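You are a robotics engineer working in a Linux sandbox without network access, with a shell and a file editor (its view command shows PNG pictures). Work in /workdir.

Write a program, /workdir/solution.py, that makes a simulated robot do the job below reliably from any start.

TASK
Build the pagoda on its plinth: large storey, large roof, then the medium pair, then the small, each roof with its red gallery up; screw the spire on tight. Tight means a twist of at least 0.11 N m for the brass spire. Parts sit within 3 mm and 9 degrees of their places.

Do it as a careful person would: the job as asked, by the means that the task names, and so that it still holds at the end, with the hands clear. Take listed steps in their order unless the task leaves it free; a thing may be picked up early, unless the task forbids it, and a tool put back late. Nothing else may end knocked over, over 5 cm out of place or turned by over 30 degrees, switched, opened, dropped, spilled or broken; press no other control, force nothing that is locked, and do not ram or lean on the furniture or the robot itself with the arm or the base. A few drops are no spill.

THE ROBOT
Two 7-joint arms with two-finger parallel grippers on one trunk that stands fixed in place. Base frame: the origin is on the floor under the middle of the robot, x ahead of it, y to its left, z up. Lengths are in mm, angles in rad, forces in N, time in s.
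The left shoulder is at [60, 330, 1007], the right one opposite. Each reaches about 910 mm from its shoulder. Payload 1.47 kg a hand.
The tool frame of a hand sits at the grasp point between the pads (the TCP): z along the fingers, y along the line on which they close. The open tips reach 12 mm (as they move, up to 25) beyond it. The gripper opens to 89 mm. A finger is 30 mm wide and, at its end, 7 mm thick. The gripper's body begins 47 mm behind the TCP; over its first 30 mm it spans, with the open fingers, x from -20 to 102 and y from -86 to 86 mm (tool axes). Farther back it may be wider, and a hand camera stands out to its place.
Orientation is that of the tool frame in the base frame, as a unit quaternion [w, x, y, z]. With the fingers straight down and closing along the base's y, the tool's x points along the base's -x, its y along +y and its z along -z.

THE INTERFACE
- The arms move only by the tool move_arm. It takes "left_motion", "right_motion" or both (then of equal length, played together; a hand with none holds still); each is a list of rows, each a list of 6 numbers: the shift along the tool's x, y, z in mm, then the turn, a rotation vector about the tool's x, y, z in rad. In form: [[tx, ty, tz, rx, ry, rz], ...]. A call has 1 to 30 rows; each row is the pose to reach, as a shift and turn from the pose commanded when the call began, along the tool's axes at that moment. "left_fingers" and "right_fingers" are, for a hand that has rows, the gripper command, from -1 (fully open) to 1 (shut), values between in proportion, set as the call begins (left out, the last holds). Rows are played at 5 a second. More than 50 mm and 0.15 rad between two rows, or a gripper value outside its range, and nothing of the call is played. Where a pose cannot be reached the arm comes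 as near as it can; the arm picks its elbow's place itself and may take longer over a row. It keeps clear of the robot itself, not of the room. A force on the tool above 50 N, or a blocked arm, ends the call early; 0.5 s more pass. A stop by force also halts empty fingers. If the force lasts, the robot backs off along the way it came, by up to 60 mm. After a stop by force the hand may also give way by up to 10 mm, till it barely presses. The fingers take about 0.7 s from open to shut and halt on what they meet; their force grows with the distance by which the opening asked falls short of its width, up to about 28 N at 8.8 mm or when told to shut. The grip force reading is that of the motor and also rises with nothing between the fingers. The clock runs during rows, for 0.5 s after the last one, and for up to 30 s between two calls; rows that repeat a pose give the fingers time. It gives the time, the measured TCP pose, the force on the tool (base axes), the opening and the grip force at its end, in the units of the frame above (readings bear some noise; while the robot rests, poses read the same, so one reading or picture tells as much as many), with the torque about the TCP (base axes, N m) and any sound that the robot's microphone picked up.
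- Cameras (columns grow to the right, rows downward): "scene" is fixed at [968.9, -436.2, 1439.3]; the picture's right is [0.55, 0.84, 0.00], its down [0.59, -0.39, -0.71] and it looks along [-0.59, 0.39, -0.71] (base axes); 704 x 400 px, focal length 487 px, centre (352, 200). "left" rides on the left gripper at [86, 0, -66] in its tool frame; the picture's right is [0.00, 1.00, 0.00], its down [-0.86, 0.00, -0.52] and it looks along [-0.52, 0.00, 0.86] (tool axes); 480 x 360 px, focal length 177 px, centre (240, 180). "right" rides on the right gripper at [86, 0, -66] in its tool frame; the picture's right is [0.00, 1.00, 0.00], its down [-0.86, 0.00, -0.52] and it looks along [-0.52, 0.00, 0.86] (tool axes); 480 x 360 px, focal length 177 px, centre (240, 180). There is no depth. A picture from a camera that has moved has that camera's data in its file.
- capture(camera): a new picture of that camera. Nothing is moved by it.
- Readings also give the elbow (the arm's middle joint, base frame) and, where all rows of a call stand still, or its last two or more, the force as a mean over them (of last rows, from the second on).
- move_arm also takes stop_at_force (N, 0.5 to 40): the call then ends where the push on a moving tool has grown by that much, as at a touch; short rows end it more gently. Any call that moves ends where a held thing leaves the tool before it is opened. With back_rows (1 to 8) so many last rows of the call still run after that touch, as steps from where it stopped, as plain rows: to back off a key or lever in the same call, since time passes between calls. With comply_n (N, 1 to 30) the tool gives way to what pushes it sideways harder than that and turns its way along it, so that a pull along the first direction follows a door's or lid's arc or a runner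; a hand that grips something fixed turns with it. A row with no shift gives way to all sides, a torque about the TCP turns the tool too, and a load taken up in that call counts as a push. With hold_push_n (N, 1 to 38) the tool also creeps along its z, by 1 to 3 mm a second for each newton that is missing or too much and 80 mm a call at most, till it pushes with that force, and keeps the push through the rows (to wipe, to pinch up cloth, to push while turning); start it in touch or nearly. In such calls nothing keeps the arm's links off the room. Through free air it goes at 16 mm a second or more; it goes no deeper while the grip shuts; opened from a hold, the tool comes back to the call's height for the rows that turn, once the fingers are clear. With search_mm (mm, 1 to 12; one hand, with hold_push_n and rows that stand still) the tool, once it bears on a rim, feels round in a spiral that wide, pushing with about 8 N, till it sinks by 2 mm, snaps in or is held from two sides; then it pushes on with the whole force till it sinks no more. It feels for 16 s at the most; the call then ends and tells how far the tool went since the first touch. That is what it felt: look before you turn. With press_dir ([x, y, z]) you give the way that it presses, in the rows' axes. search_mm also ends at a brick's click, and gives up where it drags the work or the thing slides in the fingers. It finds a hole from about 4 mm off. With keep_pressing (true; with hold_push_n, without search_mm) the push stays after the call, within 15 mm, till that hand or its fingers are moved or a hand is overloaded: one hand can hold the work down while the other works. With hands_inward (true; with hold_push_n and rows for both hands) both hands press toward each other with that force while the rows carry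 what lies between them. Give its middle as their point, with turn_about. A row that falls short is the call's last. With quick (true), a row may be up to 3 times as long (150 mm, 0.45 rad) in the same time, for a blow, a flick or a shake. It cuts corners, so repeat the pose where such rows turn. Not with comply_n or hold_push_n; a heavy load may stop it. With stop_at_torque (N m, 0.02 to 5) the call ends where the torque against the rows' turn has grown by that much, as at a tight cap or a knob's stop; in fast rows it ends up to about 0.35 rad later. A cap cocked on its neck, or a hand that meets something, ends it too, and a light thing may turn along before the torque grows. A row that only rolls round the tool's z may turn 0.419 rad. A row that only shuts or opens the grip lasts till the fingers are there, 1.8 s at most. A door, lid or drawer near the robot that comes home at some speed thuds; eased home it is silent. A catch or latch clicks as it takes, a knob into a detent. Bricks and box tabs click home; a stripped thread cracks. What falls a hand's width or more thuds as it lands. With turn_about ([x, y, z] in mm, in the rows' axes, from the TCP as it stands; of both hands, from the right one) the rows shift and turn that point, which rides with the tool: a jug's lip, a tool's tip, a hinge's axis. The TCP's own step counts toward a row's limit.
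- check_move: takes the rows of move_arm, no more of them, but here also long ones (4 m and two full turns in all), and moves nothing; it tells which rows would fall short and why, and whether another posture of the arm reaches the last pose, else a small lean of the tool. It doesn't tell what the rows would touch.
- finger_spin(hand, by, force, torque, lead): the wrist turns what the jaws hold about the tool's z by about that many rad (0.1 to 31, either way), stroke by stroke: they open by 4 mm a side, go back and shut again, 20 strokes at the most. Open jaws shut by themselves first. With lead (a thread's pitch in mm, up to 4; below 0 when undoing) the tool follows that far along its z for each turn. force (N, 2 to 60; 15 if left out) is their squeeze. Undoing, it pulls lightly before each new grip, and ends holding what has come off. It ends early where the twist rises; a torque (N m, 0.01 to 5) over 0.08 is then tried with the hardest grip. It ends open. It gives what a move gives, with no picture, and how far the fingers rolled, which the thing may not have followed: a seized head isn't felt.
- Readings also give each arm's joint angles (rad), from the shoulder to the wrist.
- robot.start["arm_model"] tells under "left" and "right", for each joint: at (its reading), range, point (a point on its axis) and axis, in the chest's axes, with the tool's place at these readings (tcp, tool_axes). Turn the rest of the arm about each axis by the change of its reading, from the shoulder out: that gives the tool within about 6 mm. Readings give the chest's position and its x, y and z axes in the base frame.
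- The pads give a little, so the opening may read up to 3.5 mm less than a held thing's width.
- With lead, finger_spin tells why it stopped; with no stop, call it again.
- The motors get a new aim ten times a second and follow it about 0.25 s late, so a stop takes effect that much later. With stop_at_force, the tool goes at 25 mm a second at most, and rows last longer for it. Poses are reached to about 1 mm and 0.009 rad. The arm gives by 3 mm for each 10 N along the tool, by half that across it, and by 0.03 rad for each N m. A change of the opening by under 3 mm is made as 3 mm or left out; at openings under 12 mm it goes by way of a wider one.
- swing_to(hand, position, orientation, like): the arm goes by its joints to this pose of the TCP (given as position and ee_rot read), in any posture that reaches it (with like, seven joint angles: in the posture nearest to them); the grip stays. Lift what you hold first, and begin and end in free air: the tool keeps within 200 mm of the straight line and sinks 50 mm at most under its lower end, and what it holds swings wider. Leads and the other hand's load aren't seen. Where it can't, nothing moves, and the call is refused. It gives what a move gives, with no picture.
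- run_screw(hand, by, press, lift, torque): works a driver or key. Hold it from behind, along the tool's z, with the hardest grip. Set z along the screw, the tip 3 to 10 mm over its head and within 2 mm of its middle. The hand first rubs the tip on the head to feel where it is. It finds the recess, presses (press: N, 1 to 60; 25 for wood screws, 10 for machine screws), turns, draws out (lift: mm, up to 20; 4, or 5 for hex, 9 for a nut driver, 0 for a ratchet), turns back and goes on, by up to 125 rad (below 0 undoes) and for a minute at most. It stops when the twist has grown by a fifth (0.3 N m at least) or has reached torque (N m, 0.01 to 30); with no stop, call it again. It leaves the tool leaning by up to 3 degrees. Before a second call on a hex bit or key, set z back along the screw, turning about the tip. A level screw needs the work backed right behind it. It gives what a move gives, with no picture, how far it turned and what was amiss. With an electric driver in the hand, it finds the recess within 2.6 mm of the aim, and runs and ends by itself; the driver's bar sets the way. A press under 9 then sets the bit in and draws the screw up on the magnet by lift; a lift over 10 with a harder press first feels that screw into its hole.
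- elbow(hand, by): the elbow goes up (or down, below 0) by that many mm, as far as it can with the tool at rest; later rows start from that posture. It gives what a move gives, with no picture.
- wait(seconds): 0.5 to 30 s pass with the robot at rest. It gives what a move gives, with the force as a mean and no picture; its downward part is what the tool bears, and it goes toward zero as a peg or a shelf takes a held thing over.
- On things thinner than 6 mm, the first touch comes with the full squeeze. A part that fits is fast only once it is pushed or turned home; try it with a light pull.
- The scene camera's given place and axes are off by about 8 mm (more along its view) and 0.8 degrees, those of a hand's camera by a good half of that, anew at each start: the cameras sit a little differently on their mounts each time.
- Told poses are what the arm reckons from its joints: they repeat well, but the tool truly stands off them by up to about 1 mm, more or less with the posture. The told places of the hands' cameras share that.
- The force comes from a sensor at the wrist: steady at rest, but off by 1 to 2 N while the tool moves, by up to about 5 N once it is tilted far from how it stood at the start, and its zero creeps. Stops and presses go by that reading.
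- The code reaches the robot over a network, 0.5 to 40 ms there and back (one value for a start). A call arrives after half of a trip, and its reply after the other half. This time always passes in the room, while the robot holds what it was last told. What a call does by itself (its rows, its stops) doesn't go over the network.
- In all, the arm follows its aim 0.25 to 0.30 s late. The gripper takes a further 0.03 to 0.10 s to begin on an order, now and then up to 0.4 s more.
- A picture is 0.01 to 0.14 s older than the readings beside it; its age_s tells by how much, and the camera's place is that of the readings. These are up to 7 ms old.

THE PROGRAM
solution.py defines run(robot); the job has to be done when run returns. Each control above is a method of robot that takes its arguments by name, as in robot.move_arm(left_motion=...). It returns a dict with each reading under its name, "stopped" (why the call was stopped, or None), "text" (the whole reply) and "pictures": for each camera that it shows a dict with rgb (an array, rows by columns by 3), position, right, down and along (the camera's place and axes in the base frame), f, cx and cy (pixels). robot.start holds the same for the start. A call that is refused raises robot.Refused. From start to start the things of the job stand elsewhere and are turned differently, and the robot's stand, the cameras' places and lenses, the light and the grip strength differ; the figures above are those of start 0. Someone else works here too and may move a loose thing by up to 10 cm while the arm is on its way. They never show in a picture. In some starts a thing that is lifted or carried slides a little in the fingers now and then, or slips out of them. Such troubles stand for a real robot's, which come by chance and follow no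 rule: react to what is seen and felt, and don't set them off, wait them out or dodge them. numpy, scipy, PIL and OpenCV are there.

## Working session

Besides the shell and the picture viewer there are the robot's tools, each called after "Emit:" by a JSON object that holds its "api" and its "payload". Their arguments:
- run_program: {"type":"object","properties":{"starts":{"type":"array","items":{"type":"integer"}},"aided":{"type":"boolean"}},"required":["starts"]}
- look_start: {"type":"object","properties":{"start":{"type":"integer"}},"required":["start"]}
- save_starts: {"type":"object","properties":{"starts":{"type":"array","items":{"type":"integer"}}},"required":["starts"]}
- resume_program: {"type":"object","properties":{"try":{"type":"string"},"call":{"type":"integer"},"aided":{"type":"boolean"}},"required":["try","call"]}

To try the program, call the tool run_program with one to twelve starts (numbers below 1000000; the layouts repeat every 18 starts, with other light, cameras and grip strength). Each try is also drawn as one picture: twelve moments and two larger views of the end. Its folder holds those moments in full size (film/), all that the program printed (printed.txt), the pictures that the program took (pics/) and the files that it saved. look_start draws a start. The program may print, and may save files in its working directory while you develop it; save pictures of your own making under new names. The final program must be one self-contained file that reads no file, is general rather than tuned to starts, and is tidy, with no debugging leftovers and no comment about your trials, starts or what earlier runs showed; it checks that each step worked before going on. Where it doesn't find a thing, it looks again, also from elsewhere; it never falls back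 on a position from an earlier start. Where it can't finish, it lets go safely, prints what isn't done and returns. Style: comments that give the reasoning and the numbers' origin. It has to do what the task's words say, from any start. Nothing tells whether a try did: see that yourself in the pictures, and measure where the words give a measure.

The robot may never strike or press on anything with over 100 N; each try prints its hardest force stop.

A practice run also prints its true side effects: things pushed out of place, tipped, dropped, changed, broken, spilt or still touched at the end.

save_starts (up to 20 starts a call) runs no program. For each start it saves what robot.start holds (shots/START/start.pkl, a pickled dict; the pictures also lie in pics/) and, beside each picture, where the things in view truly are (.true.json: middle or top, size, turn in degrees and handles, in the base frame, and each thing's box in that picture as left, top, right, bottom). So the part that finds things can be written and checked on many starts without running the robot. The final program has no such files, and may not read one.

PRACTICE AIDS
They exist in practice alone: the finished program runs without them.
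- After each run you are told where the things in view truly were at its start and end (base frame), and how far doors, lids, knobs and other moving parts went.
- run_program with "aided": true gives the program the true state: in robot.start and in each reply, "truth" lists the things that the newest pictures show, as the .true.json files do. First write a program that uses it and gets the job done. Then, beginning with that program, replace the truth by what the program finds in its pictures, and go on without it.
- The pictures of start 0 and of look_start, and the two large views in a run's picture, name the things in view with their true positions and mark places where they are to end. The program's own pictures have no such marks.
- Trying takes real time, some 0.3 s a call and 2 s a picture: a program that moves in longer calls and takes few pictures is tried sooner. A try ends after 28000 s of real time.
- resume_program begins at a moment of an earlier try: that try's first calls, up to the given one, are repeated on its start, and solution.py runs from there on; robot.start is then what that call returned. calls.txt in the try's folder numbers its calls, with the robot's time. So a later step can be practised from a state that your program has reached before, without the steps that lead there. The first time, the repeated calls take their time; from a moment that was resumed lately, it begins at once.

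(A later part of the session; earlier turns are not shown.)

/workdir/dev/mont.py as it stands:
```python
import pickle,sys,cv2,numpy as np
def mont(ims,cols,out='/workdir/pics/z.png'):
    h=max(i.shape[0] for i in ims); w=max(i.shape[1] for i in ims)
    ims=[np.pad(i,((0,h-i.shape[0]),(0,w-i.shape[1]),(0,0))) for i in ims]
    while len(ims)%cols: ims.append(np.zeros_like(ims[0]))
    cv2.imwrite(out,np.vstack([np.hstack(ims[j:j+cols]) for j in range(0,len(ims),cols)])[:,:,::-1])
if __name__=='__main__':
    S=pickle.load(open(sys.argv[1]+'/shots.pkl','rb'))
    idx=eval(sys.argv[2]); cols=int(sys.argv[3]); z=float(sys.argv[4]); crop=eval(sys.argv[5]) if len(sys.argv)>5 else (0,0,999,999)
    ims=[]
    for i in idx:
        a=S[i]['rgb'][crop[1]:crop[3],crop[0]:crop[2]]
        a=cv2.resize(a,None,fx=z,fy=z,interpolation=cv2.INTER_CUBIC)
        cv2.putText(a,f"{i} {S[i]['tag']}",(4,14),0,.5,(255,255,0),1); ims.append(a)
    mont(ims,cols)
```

```bash
cd /workdir && cat dev/dims.py dev/ortho.py dev/t.py; python3 -c "
import sys; sys.path.insert(0,'dev')
from mont import *
ims=[cv2.imread(f'shots/{n}/pics/000_scene.png')[:,:,::-1] for n in range(6)]
mont(ims,2,'pics/a.png')
"; python3 dev/mont.py runs/005_start5 "[1,2,3,4,5,6,9,10,11,12,13,14]" 4 1
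```

```text
import sys; sys.path.insert(0,'dev')
from vis0 import *; import pickle
from mont import mont
from ortho import pose
S=pickle.load(open('runs/003_start8/shots.pkl','rb'))
T=S[0]['truth']
def storey(d):
    w,h,o=d; return ring(w,0)+ring(w,h)+corner(w,0,w,h)+ring(o,h),[frustum(w,0,w,h)]
def roof(d):
    w,e,g,z,h,o=d; return ring(w,0)+ring(w,e)+ring(g,z)+ring(g,h)+corner(g,z,g,h)+ring(o,h),[frustum(w,0,w,e),frustum(w,e,g-8,z-2),frustum(g,z,g,h)]
def plinth(d):
    w,a,u,b,p,c,q,e=d; return ring(w,0)+ring(w,a)+corner(w,0,w,a)+corner(p,b,p,c)+corner(p,130,p,c)+corner(p,c,q,e),[frustum(w,0,w,a),frustum(u,a,u,b),frustum(p,b,p,c),frustum(p,c,q,e),frustum(6,e,6,185)]
M={'large pagoda storey':(storey,[52,32,11]),'medium pagoda storey':(storey,[44,28,11]),'small pagoda storey':(storey,[36,25,11]),
'large pagoda roof':(roof,[92,2,48,13,23,10.5]),'medium pagoda roof':(roof,[80,2,40,13,23,11]),'small pagoda roof':(roof,[68,2,28,13,23,11]),'pagoda plinth':(plinth,[88,14,70,22,9.5,168,6,174])}
names=list(M); x0=[0.]*16; sl={}
for n in names:
    sl[n]=slice(len(x0),len(x0)+3+len(M[n][1])); x0+=T[n]['centre'][:2]+[math.radians(T[n]['yaw'])]+M[n][1]
idx=[i for i in range(1,24)]
o=len(x0); x0+=[0.]*(3*len(idx)); x0=np.array(x0,float); x=x0.copy()
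sig=np.ones(len(x))*5; sig[[3,4,5,11,12,13]]=.01; sig[[6,7,14,15]]=.01; sig[o:]=.3
for n in names: sig[sl[n].start:sl[n].start+2]=.5
V=[View(S[i],None) for i in idx]
def mnt(x,j):
    m=(x[:8] if S[idx[j]]['cam']=='left' else x[8:16]).copy(); m[:3]+=x[o+3*j:o+3*j+3]; return m
def world(x,n):
    q=x[sl[n]]; E,sol=M[n][0](q[3:]); P,Tn=samples(E); R=Rz(q[2]); p=np.array([q[0],q[1],760]); return P,P@R.T+p,Tn@R.T,sol,R,p
def holes(rgb):
    a=np.log(cv2.GaussianBlur(rgb.astype(np.float32),(0,0),.7)+8); red=((a[...,0]-2*a[...,1]+a[...,2]>.35)&(rgb[...,0]>80)).astype(np.uint8)
    n,lab,st,c=cv2.connectedComponentsWithStats(1-red,connectivity=4)
    return np.array([c[i] for i in range(1,n) if 10<st[i,4]<900 and rgb[lab==i][:,1].mean()<50]).reshape(-1,2)
for cam,a in(('left',0),('right',8)):
    pr=[]
    for j,v in enumerate(V):
        if S[idx[j]]['cam']!=cam: continue
        H=holes(v.rgb)
        for n in names[:6]:
            X=np.r_[T[n]['centre'][:2],T[n]['foot_top_z'][1]]; u=v.proj(X,np.zeros(6))
            if len(H) and np.linalg.norm(H-u,axis=1).min()<22: pr.append((v,X,H[np.linalg.norm(H-u,axis=1).argmin()]))
    r=least_squares(lambda m:np.concatenate([v.proj(X,m)-u for v,X,u in pr]),np.zeros(6),loss='soft_l1'); print(len(pr),r.x.round(3),np.median(abs(r.fun))); x[a:a+6]=r.x; x0[a:a+6]=r.x
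for L in (5,4,3,2,1.5,1.5):
    obs=[]; W={n:world(x,n) for n in names}
    for j,v in enumerate(V):
        v.mount=mnt(x,j); C,Rc=v.pose()
        for n in names:
            P,X,Tn,sol,R,p=W[n]; d=(X-C)@Rc
            vis=(np.linalg.norm(d,axis=1)<(300 if 'plinth' in n else 230))&(d[:,2]>20)&(v.proj(X)[:,1]<205)
            for m in names:
                for s in W[m][3]: vis&=~hidden((X-W[m][5])@W[m][4],(C-W[m][5])@W[m][4],s)
            if vis.sum()<10: continue
            q,nn,ok=find(v,X[vis],Tn[vis],L); k=np.where(vis)[0][ok]
            if len(k): obs.append((j,n,k,q[ok],nn[ok]))
    def res(x):
        W={n:world(x,n)[1] for n in names}
        return np.concatenate([((V[j].proj(W[n][k],mnt(x,j))-q)*nn).sum(1) for j,n,k,q,nn in obs]+[(x-x0)/sig*(.5 if L<5 else np.where(sig==5,50,3))])
    for it in range(3):
        r=res(x); J=np.array([(res(x+1e-5*e)-r)/1e-5 for e in np.eye(len(x))]).T
        dx=np.zeros(len(x))
        for _ in range(8):
            w=1/(1+((r+J@dx)/(L/5))**2); w[-len(x):]=1
            dx=-np.linalg.solve((J.T*w)@J,(J.T*w)@r)
        x=x+dx
    r=res(x)[:-len(x)]; print(L,len(r),np.median(abs(r)))
np.set_printoptions(precision=3,suppress=True)
print(x[:8],x[8:16]); print(x[o:].reshape(-1,3).std(0))
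for n in names: q=x[sl[n]].copy(); q[:3]-=x0[sl[n]][:3]; print(n,q)
pickle.dump(([mnt(x,j) for j in range(len(V))],{n:x[sl[n]] for n in names}),open('dev/cal8.pkl','wb'))
ims=[]
for j in (2,4,8,11,15,21):
    im=cv2.resize(V[j].rgb,None,fx=3,fy=3,interpolation=cv2.INTER_CUBIC)
    for jj,n,k,q,nn in obs:
        if jj==j:
            for u in V[j].proj(world(x,n)[1][k],mnt(x,j)): cv2.circle(im,tuple(np.round(u*3+1).astype(int)),1,(0,255,0),-1)
    ims.append(im[150:680,480:960])
mont(ims,3)
import pickle,sys,cv2,numpy as np
sys.path.insert(0,'dev')
from explib import *
from mont import mont
def proj(p,X):
    d=np.asarray(X)-p['position']; z=d@p['along']
    return np.stack([p['cx']+p['f']*(d@p['right'])/z,p['cy']+p['f']*(d@p['down'])/z],-1)
def pose(st,h):
    q=st[h+'_ee_rot']; return np.array(st[h+'_position']),Rot.from_quat(q[1:]+q[:1]).as_matrix()
def ortho(p,o,a,b,ra,rb,k=3,grid=20,lab=True):
    A,B=np.meshgrid(np.arange(ra[0],ra[1],1/k),np.arange(rb[0],rb[1],1/k))
    uv=proj(p,o+A[...,None]*a+B[...,None]*b).astype(np.float32)-.5
    im=cv2.remap(p['rgb'],uv[...,0],uv[...,1],cv2.INTER_CUBIC); g=im.copy()
    for v in range(-2000,2000,grid):
        if ra[0]<v<ra[1]: u=int((v-ra[0])*k); cv2.line(g,(u,0),(u,9999),(0,255,255)); cv2.putText(im,str(v),(u+1,10),0,.35,(0,0,255))
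        if rb[0]<v<rb[1]: u=int((v-rb[0])*k); cv2.line(g,(0,u),(9999,u),(0,255,255)); cv2.putText(im,str(v),(0,u-1),0,.35,(0,0,255))
    return cv2.addWeighted(im,.7,g,.3,0)
if __name__=='__main__':
    S=pickle.load(open('runs/003_start8/shots.pkl','rb'))
    ims=[]
    for i,y in((28,0),(28,-21)):
        p,R=pose(S[i]['st'],'left'); ims.append(ortho(S[i],p+R[:,1]*y,R[:,0],R[:,2],(-100,130),(-190,40)))
    for i in(31,33):
        p,R=pose(S[i]['st'],'left'); ims.append(ortho(S[i],p,R[:,1],R[:,2],(-115,115),(-190,40)))
    mont(ims,2)
    for s in S[::3]:
        if s['cam']!='scene':
            p,R=pose(s['st'],s['cam']); print(s['cam'],np.round(R.T@(s['position']-p),2),np.round(R.T@s['along'],4),np.round(R.T@s['right'],4),s['age_s'])
import sys; sys.path.insert(0,'dev')
from ortho import *; from vis0 import View
S=pickle.load(open('runs/003_start8/shots.pkl','rb')); Ms,Q=pickle.load(open('dev/cal8.pkl','rb'))
def cal(i,j=None):
    m=Ms[(j or i)-1]; C,R=View(S[i],m).pose(); return dict(S[i],position=C,right=R[:,0],down=R[:,1],along=R[:,2],f=S[i]['f']*(1+m[6]))
e=np.eye(3); ims=[]
c=cal(22); c['rgb']=(255*(c['rgb']/255.)**.5).astype(np.uint8); p,R=pose(S[22]['st'],'right')
for s in(-1,1): ims.append(ortho(c,p+R[:,1]*44.4*s,R[:,0],R[:,2],(-25,25),(-35,25),k=7,grid=10))
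for s in(-1,1): ims.append(ortho(c,p+R[:,0]*15,R[:,1]*s,R[:,2],(25,75),(-35,25),k=7,grid=10))
for n,i,w in(('large pagoda storey',17,52),('medium pagoda storey',12,44),('small pagoda storey',19,36),('pagoda plinth',23,88)):
    q=Q[n]; c=cal(i); o=np.r_[q[:2],760]
    R=max([Rz(q[2]+k*np.pi/2) for k in range(4)],key=lambda R:R[:,0]@(c['position']-o))
    ims.append(ortho(c,o+R[:,0]*w/2,R[:,1],e[2],(-29,29) if w<80 else (0,58),(-3,36),k=6,grid=10))
mont(ims,4)
```

View /workdir/pics/a.png

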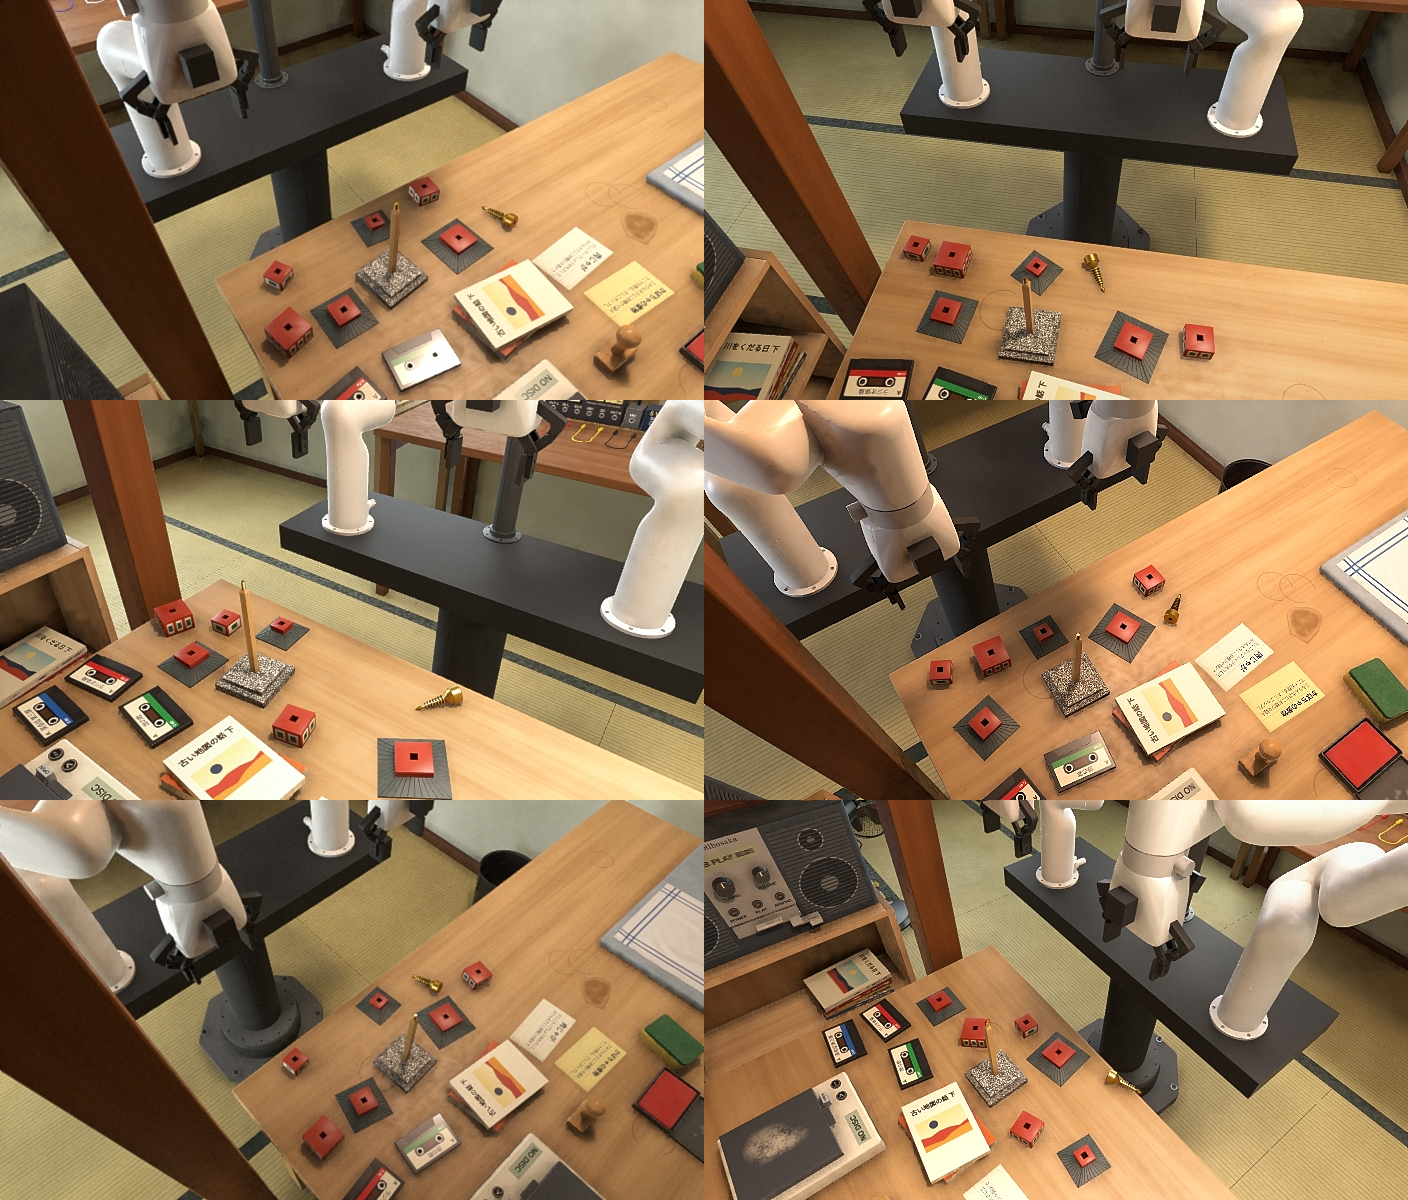

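View /workdir/pics/z.png

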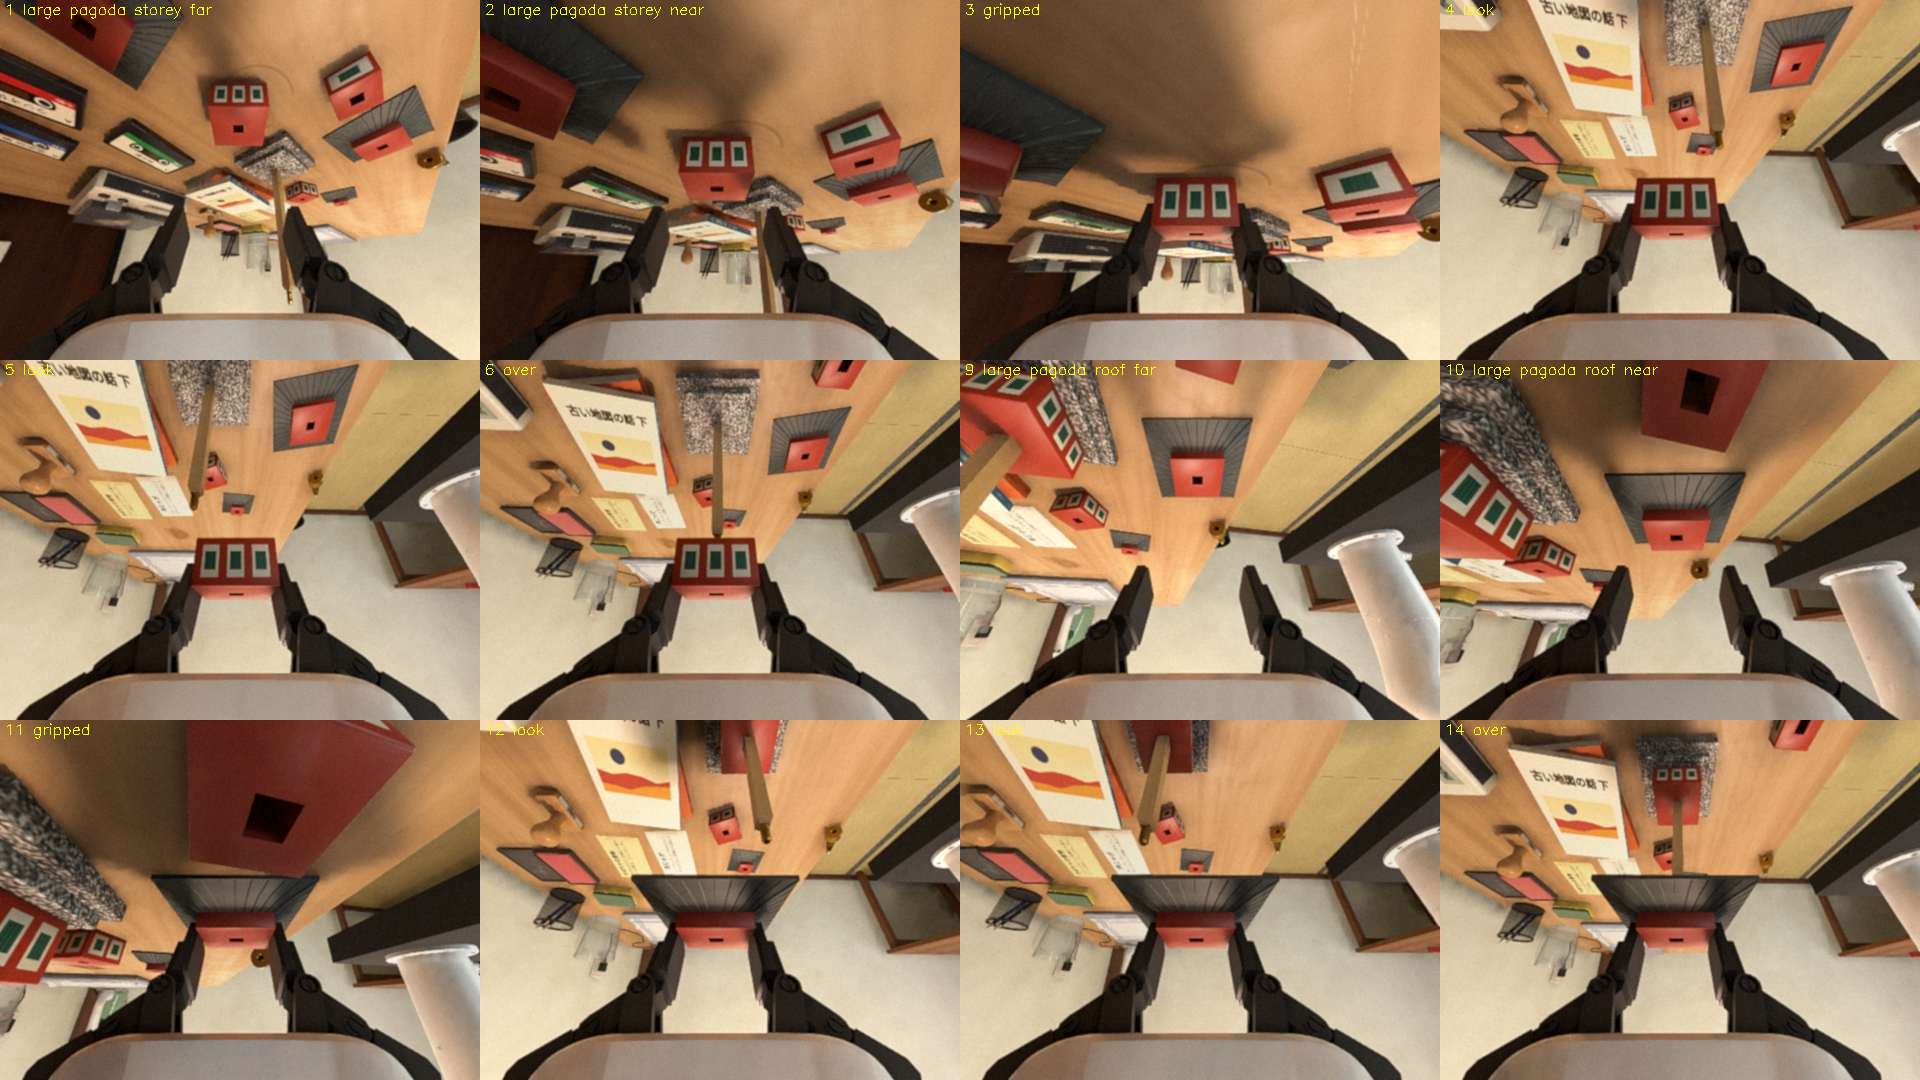

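```bash
cd /workdir && python3 -c "
import sys; sys.path.insert(0,'dev')
from mont import *
ims=[cv2.imread(f'shots/{n}/pics/000_{c}.png')[:,:,::-1] for n in range(8) for c in ('left','right')]
mont(ims,4,'pics/a.png')
ims=[cv2.imread(f'shots/{n}/pics/000_scene.png')[:,:,::-1] for n in range(6,18)]
mont(ims,3,'pics/z.png')
"; python3 - <<'E'
import pickle,json
for n in range(18):
    s=pickle.load(open(f'/workdir/shots/{n}/start.pkl','rb'))
    T={t['name']:t for c in('scene','left','right') for t in (lambda j:j if isinstance(j,list) else j['things'])(json.load(open(f'/workdir/shots/{n}/pics/000_{c}.true.json')))}
    b=T['new paperback']['centre']; c=(b[0]-330,b[1]-377)
    print(n,s['left_position'],s['right_position'],'corner',[round(v) for v in c],' '.join('%s(%d,%d)'%(k[0]+k.split()[-1][:2],t['centre'][0]-c[0],t['centre'][1]-c[1]) for k,t in T.items() if 'pagoda' in k or 'spire' in k))
E
```

```text
0 [451.7, 101.2, 1043.1] [429.1, -317.7, 1066.2] corner [428, -385] ppl(175,257) lst(175,61) lro(183,397) mst(53,426) mro(192,150) sst(70,98) sro(67,299) bsp(175,505)Traceback (most recent call last):
  File "<stdin>", line 5, in <module>
KeyError: 'new paperback'
```

View /workdir/pics/a.png

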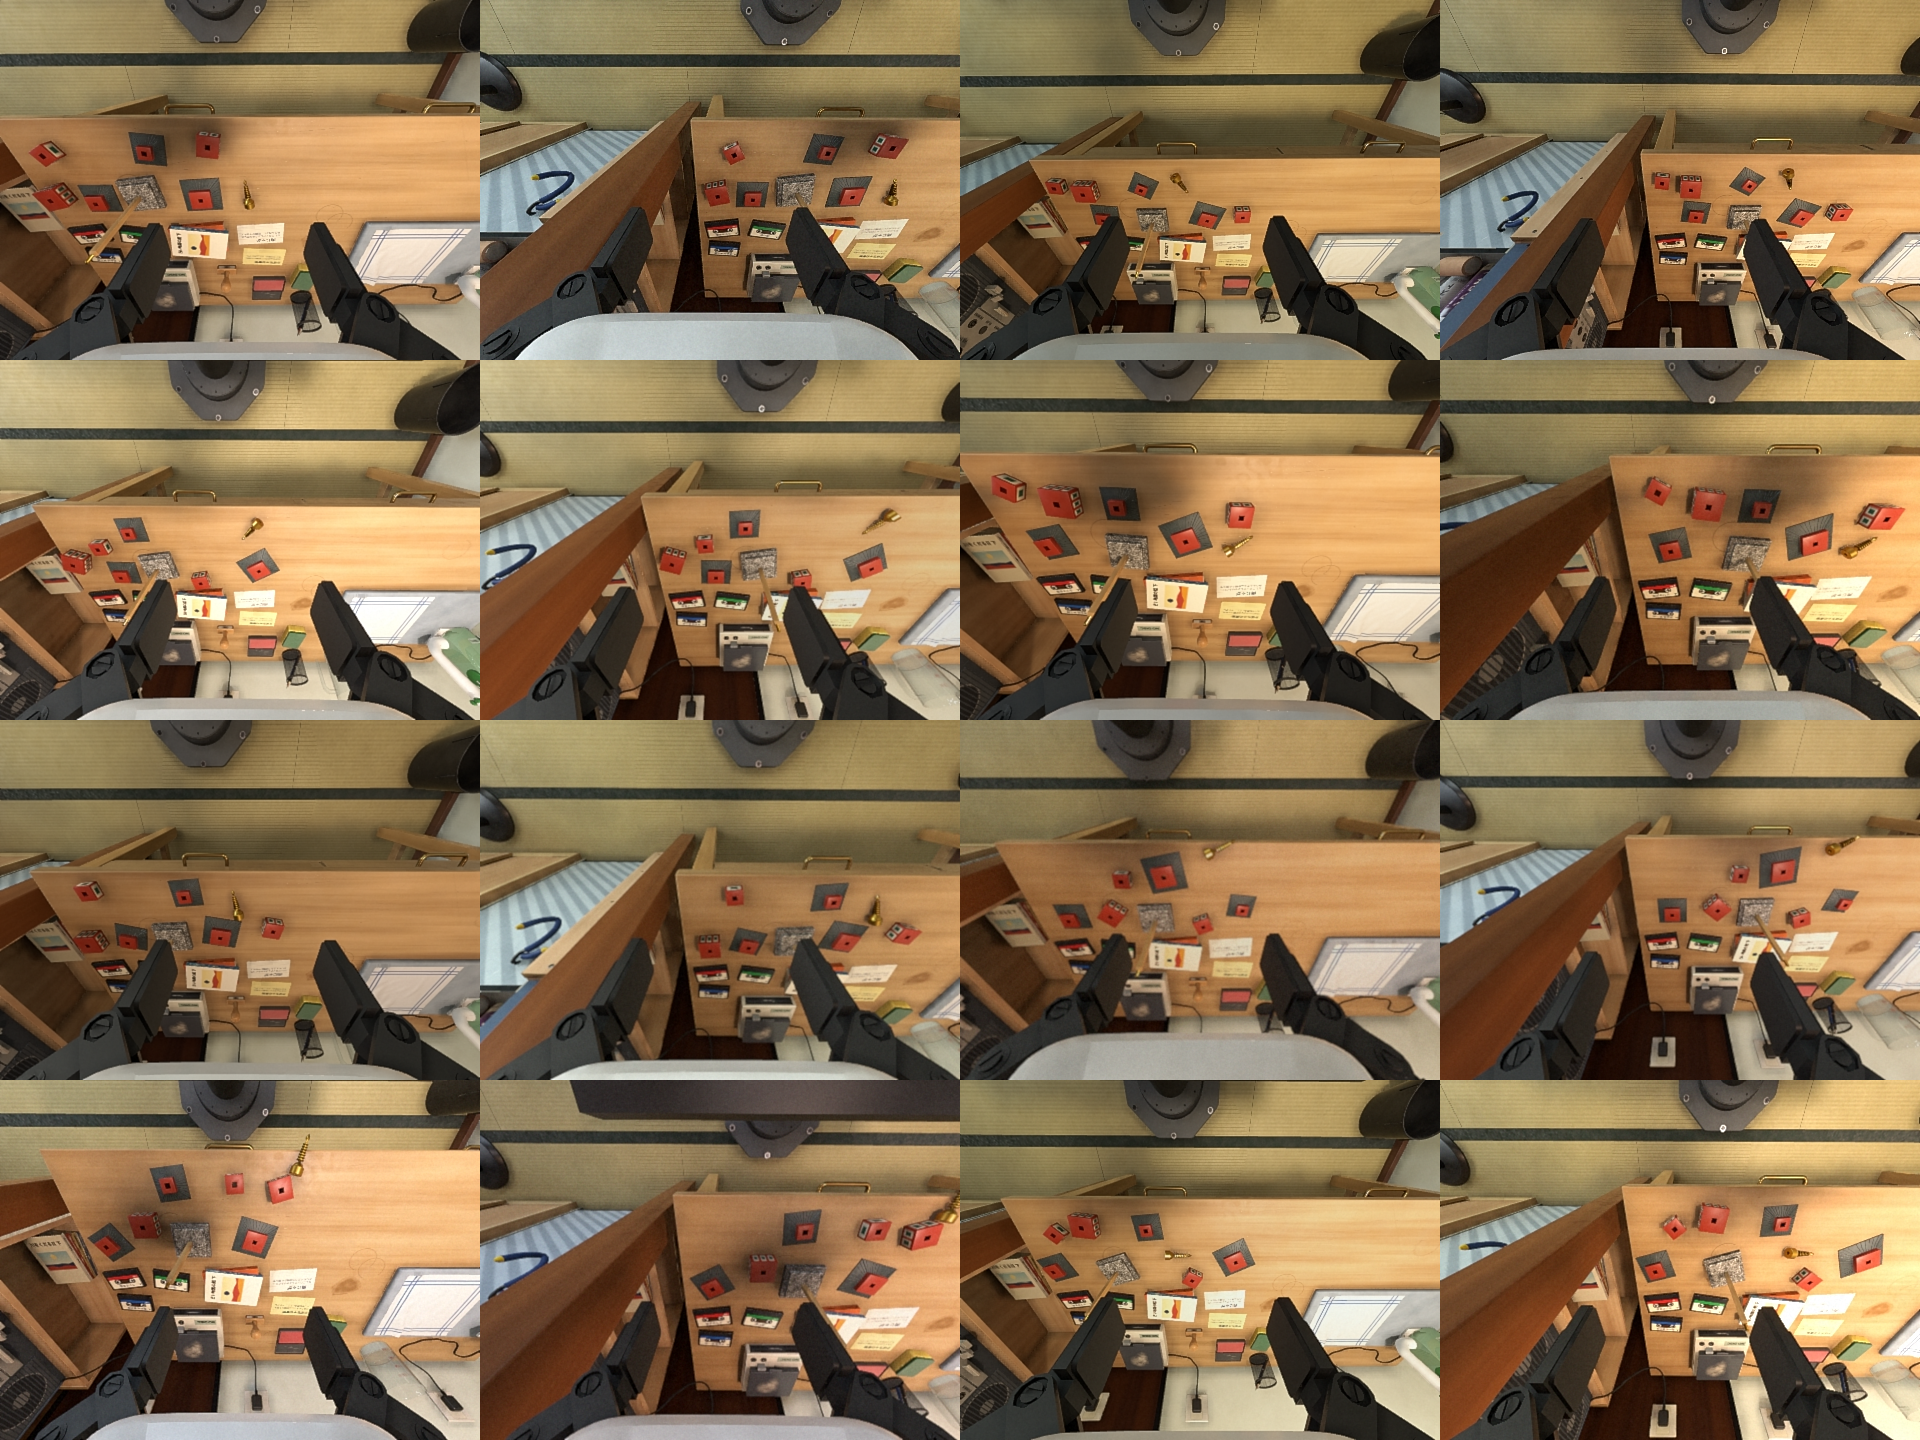

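View /workdir/pics/z.png

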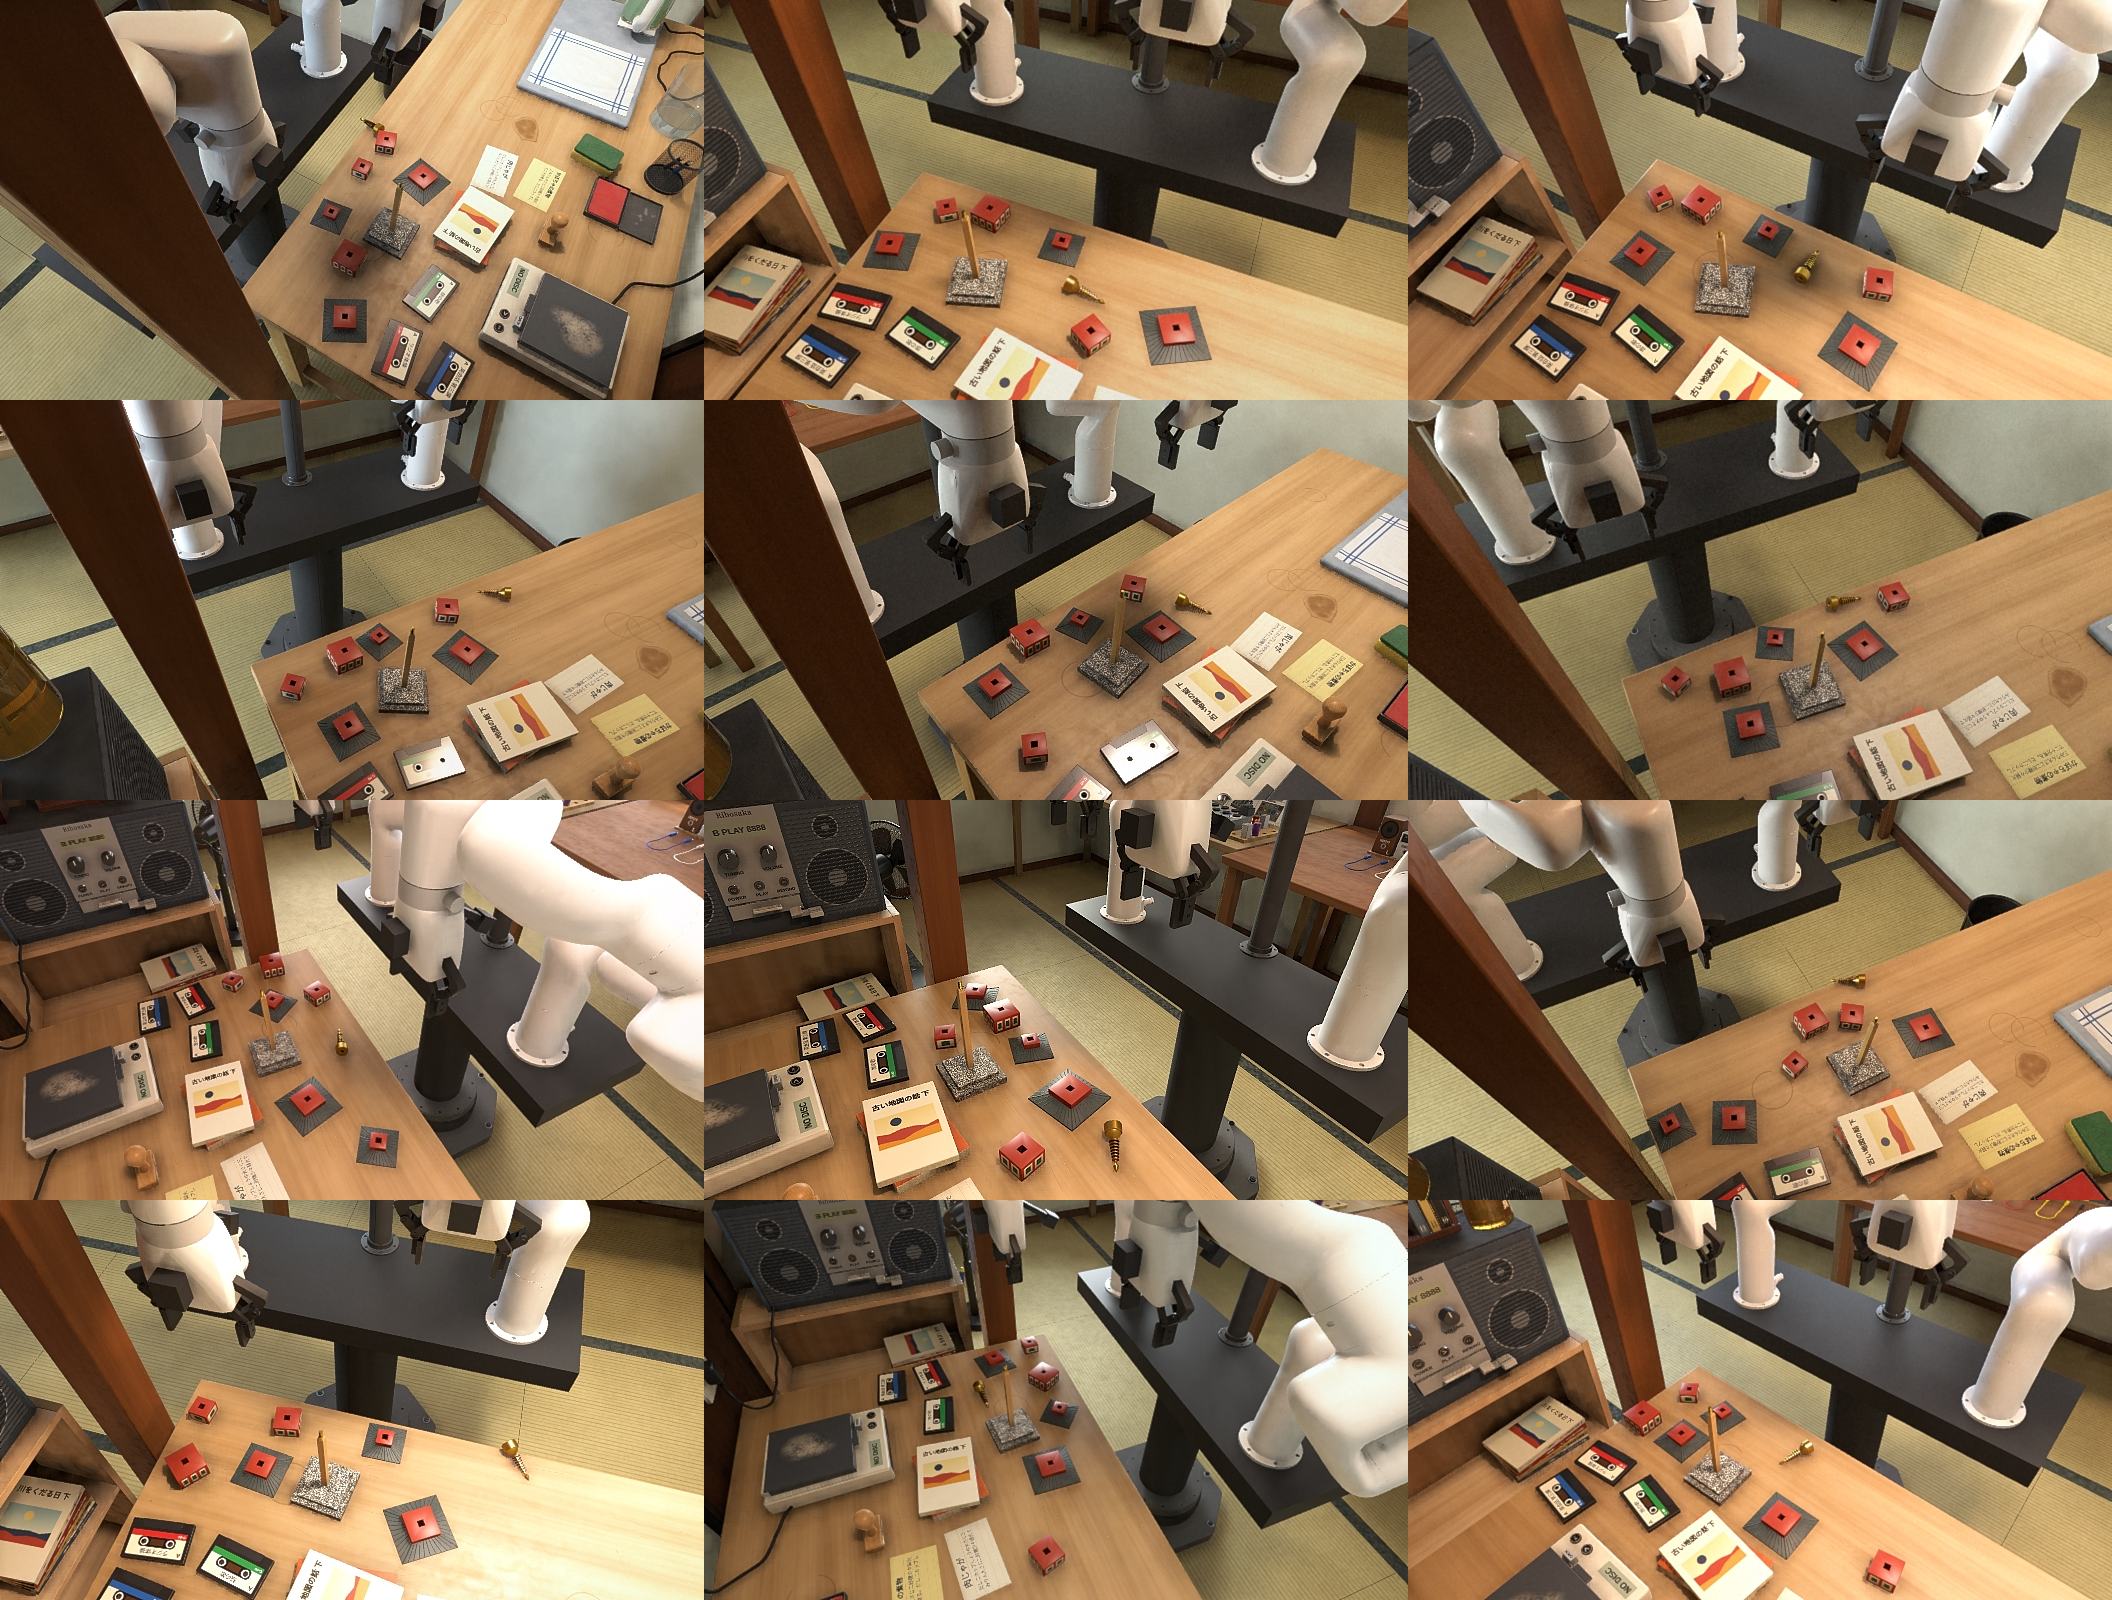

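```bash
cd /workdir && cat > dev/data.py <<'E'
import pickle,json,numpy as np
def start(n):
    s=pickle.load(open(f'/workdir/shots/{n}/start.pkl','rb'))
    T={t['name']:t for c in('scene','left','right') for t in (lambda j:j if isinstance(j,list) else j['things'])(json.load(open(f'/workdir/shots/{n}/pics/000_{c}.true.json')))}
    return s,T
E
python3 - <<'E'
import sys; sys.path.insert(0,'/workdir/dev')
from data import *; import cv2
np.set_printoptions(precision=2,suppress=True,linewidth=200)
print(list(start(0)[1]))
rows={}
for n in range(18):
    s,T=start(n)
    for c,p in s['pictures'].items():
        L=np.log(cv2.GaussianBlur(p['rgb'].astype(np.float32),(0,0),.7)+8); F=np.dstack([L@[1,-2,1],L@[1,0,-1],L.mean(2)])
        def at(X):
            d=np.array(X)-p['position']; z=d@p['along']; u=(p['cx']+p['f']*(d@p['right'])/z).astype(int); v=(p['cy']+p['f']*(d@p['down'])/z).astype(int)
            ok=(u>0)&(v>0)&(u<F.shape[1])&(v<F.shape[0]); return F[v[ok],u[ok]]
        b=T['pagoda plinth']['centre']
        g=np.array([[b[0]+x,b[1]+y,760] for x in range(-130,60,5) for y in range(-200,400,5)])
        t=np.median(at(g),0); rows.setdefault('table',[]).append(t)
        a=np.linspace(0,6.28,40); ring=np.c_[np.cos(a),np.sin(a),0*a]
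        rows.setdefault('stone',[]).append(np.median(at(np.r_[b[:2],782]+25*ring),0)-[0,0,t[2]])
        r=T['large pagoda roof']['centre']; rows.setdefault('tile',[]).append(np.median(at(np.r_[r[:2],766]+38*ring),0)-[0,0,t[2]])
        rows.setdefault('red',[]).append(np.median(at(np.r_[r[:2],783]+14*ring),0)-[0,0,t[2]])
    print(n,[ (round(p['f']),p['rgb'].shape[:2]) for p in s['pictures'].values()],np.array(s['pictures']['left']['position'])-s['left_position'],np.array(s['pictures']['left']['along']),s['left_position'],s['right_position'])
for k,v in rows.items(): print(k); print(np.nanpercentile(v,[0,10,50,90,100],axis=0).T)
E
python3 dev/mont.py runs/006_start5 "[1,2,3,4,6,9]" 3 3 "(130,70,350,280)"
```

```text
['pagoda plinth', 'large pagoda storey', 'large pagoda roof', 'medium pagoda storey', 'medium pagoda roof', 'small pagoda storey', 'small pagoda roof', 'brass spire', 'recipe card', 'new paperback', 'paperback book', 'cassette']
0 [(487, (400, 704)), (177, (360, 480)), (177, (360, 480))] [-87.6   0.5  65.7] [ 0.52 -0.   -0.86] [451.7, 101.2, 1043.1] [429.1, -317.7, 1066.2]
1 [(503, (400, 704)), (177, (360, 480)), (177, (360, 480))] [-87.6   0.6  65.7] [ 0.52  0.   -0.86] [378.7, 101.0, 1096.7] [397.3, -237.3, 1097.5]
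2 [(537, (400, 704)), (177, (360, 480)), (177, (360, 480))] [-87.4   0.6  65.6] [ 0.52  0.   -0.86] [374.1, 115.5, 1086.5] [406.7, -220.7, 1059.3]
3 [(496, (400, 704)), (177, (360, 480)), (177, (360, 480))] [-87.5   0.5  65.9] [ 0.52  0.   -0.86] [436.1, 154.6, 1028.7] [434.8, -157.9, 1021.1]
4 [(464, (400, 704)), (177, (360, 480)), (177, (360, 480))] [-87.5   0.2  65.8] [ 0.52  0.   -0.85] [426.7, 180.1, 1047.6] [423.4, -186.2, 1033.0]
5 [(449, (400, 704)), (177, (360, 480)), (177, (360, 480))] [-87.5   0.6  65.8] [ 0.51 -0.   -0.86] [380.8, 262.9, 1077.6] [387.6, -56.3, 1110.0]
6 [(453, (400, 704)), (177, (360, 480)), (177, (360, 480))] [-87.8   0.3  65.7] [ 0.52 -0.   -0.86] [386.7, 62.5, 1090.2] [311.3, -237.6, 1025.7]
7 [(550, (400, 704)), (177, (360, 480)), (177, (360, 480))] [-87.6   0.7  65.4] [ 0.52 -0.   -0.85] [371.3, 124.7, 1118.1] [411.0, -212.8, 1075.5]
8 [(522, (400, 704)), (177, (360, 480)), (177, (360, 480))] [-87.2   0.7  66. ] [ 0.52 -0.   -0.86] [452.5, 199.2, 1053.9] [430.9, -168.7, 1018.3]
9 [(455, (400, 704)), (177, (360, 480)), (177, (360, 480))] [-87.4   0.3  65.8] [ 0.52  0.   -0.86] [377.7, 103.5, 1063.7] [475.3, -343.1, 1062.8]
10 [(480, (400, 704)), (177, (360, 480)), (177, (360, 480))] [-87.5   0.4  65.7] [ 0.52 -0.   -0.85] [433.7, 161.7, 1068.8] [415.9, -201.6, 1031.5]
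11 [(482, (400, 704)), (177, (360, 480)), (177, (360, 480))] [-87.3   0.5  65.6] [ 0.52 -0.   -0.86] [422.3, 188.9, 1086.6] [434.8, -160.0, 1040.5]
12 [(450, (400, 704)), (177, (360, 480)), (177, (360, 480))] [-87.5   0.5  66. ] [ 0.52  0.   -0.86] [399.1, 331.5, 1056.5] [386.0, -70.1, 1117.1]
13 [(490, (400, 704)), (177, (360, 480)), (177, (360, 480))] [-87.8   0.7  65.8] [ 0.52 -0.   -0.86] [458.8, 204.3, 1068.3] [372.5, -120.3, 1077.5]
14 [(488, (400, 704)), (177, (360, 480)), (177, (360, 480))] [-87.6   0.4  65.8] [ 0.52  0.   -0.86] [371.9, 275.5, 1094.0] [460.0, -53.6, 1037.1]
15 [(550, (400, 704)), (177, (360, 480)), (177, (360, 480))] [-87.4   0.4  65.9] [ 0.52  0.   -0.85] [340.4, 193.7, 1118.1] [502.3, -83.1, 1085.1]
16 [(434, (400, 704)), (177, (360, 480)), (177, (360, 480))] [-87.6   0.6  65.8] [ 0.52 -0.   -0.86] [379.6, 264.8, 1099.3] [484.8, -96.4, 1016.9]
17 [(496, (400, 704)), (177, (360, 480)), (177, (360, 480))] [-87.3   0.7  65.7] [ 0.52  0.   -0.86] [345.8, 183.4, 1112.5] [435.6, -157.4, 1062.4]
table
[[-0.21 -0.15 -0.11 -0.09 -0.04]
 [ 0.39  0.62  0.69  0.78  0.83]
 [ 4.49  4.67  4.83  5.1   5.29]]
stone
[[-0.11 -0.06 -0.03 -0.01  0.03]
 [ 0.2   0.23  0.3   0.37  0.43]
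 [-0.75 -0.18 -0.02  0.04  0.13]]
tile
[[-0.13 -0.07 -0.05 -0.02  0.02]
 [ 0.11  0.17  0.28  0.44  0.75]
 [-0.68 -0.47 -0.33 -0.17 -0.07]]
red
[[ 0.35  0.47  0.58  0.63  0.65]
 [ 0.67  0.87  1.13  1.34  1.5 ]
 [-0.56 -0.39 -0.26 -0.04  0.18]]
```

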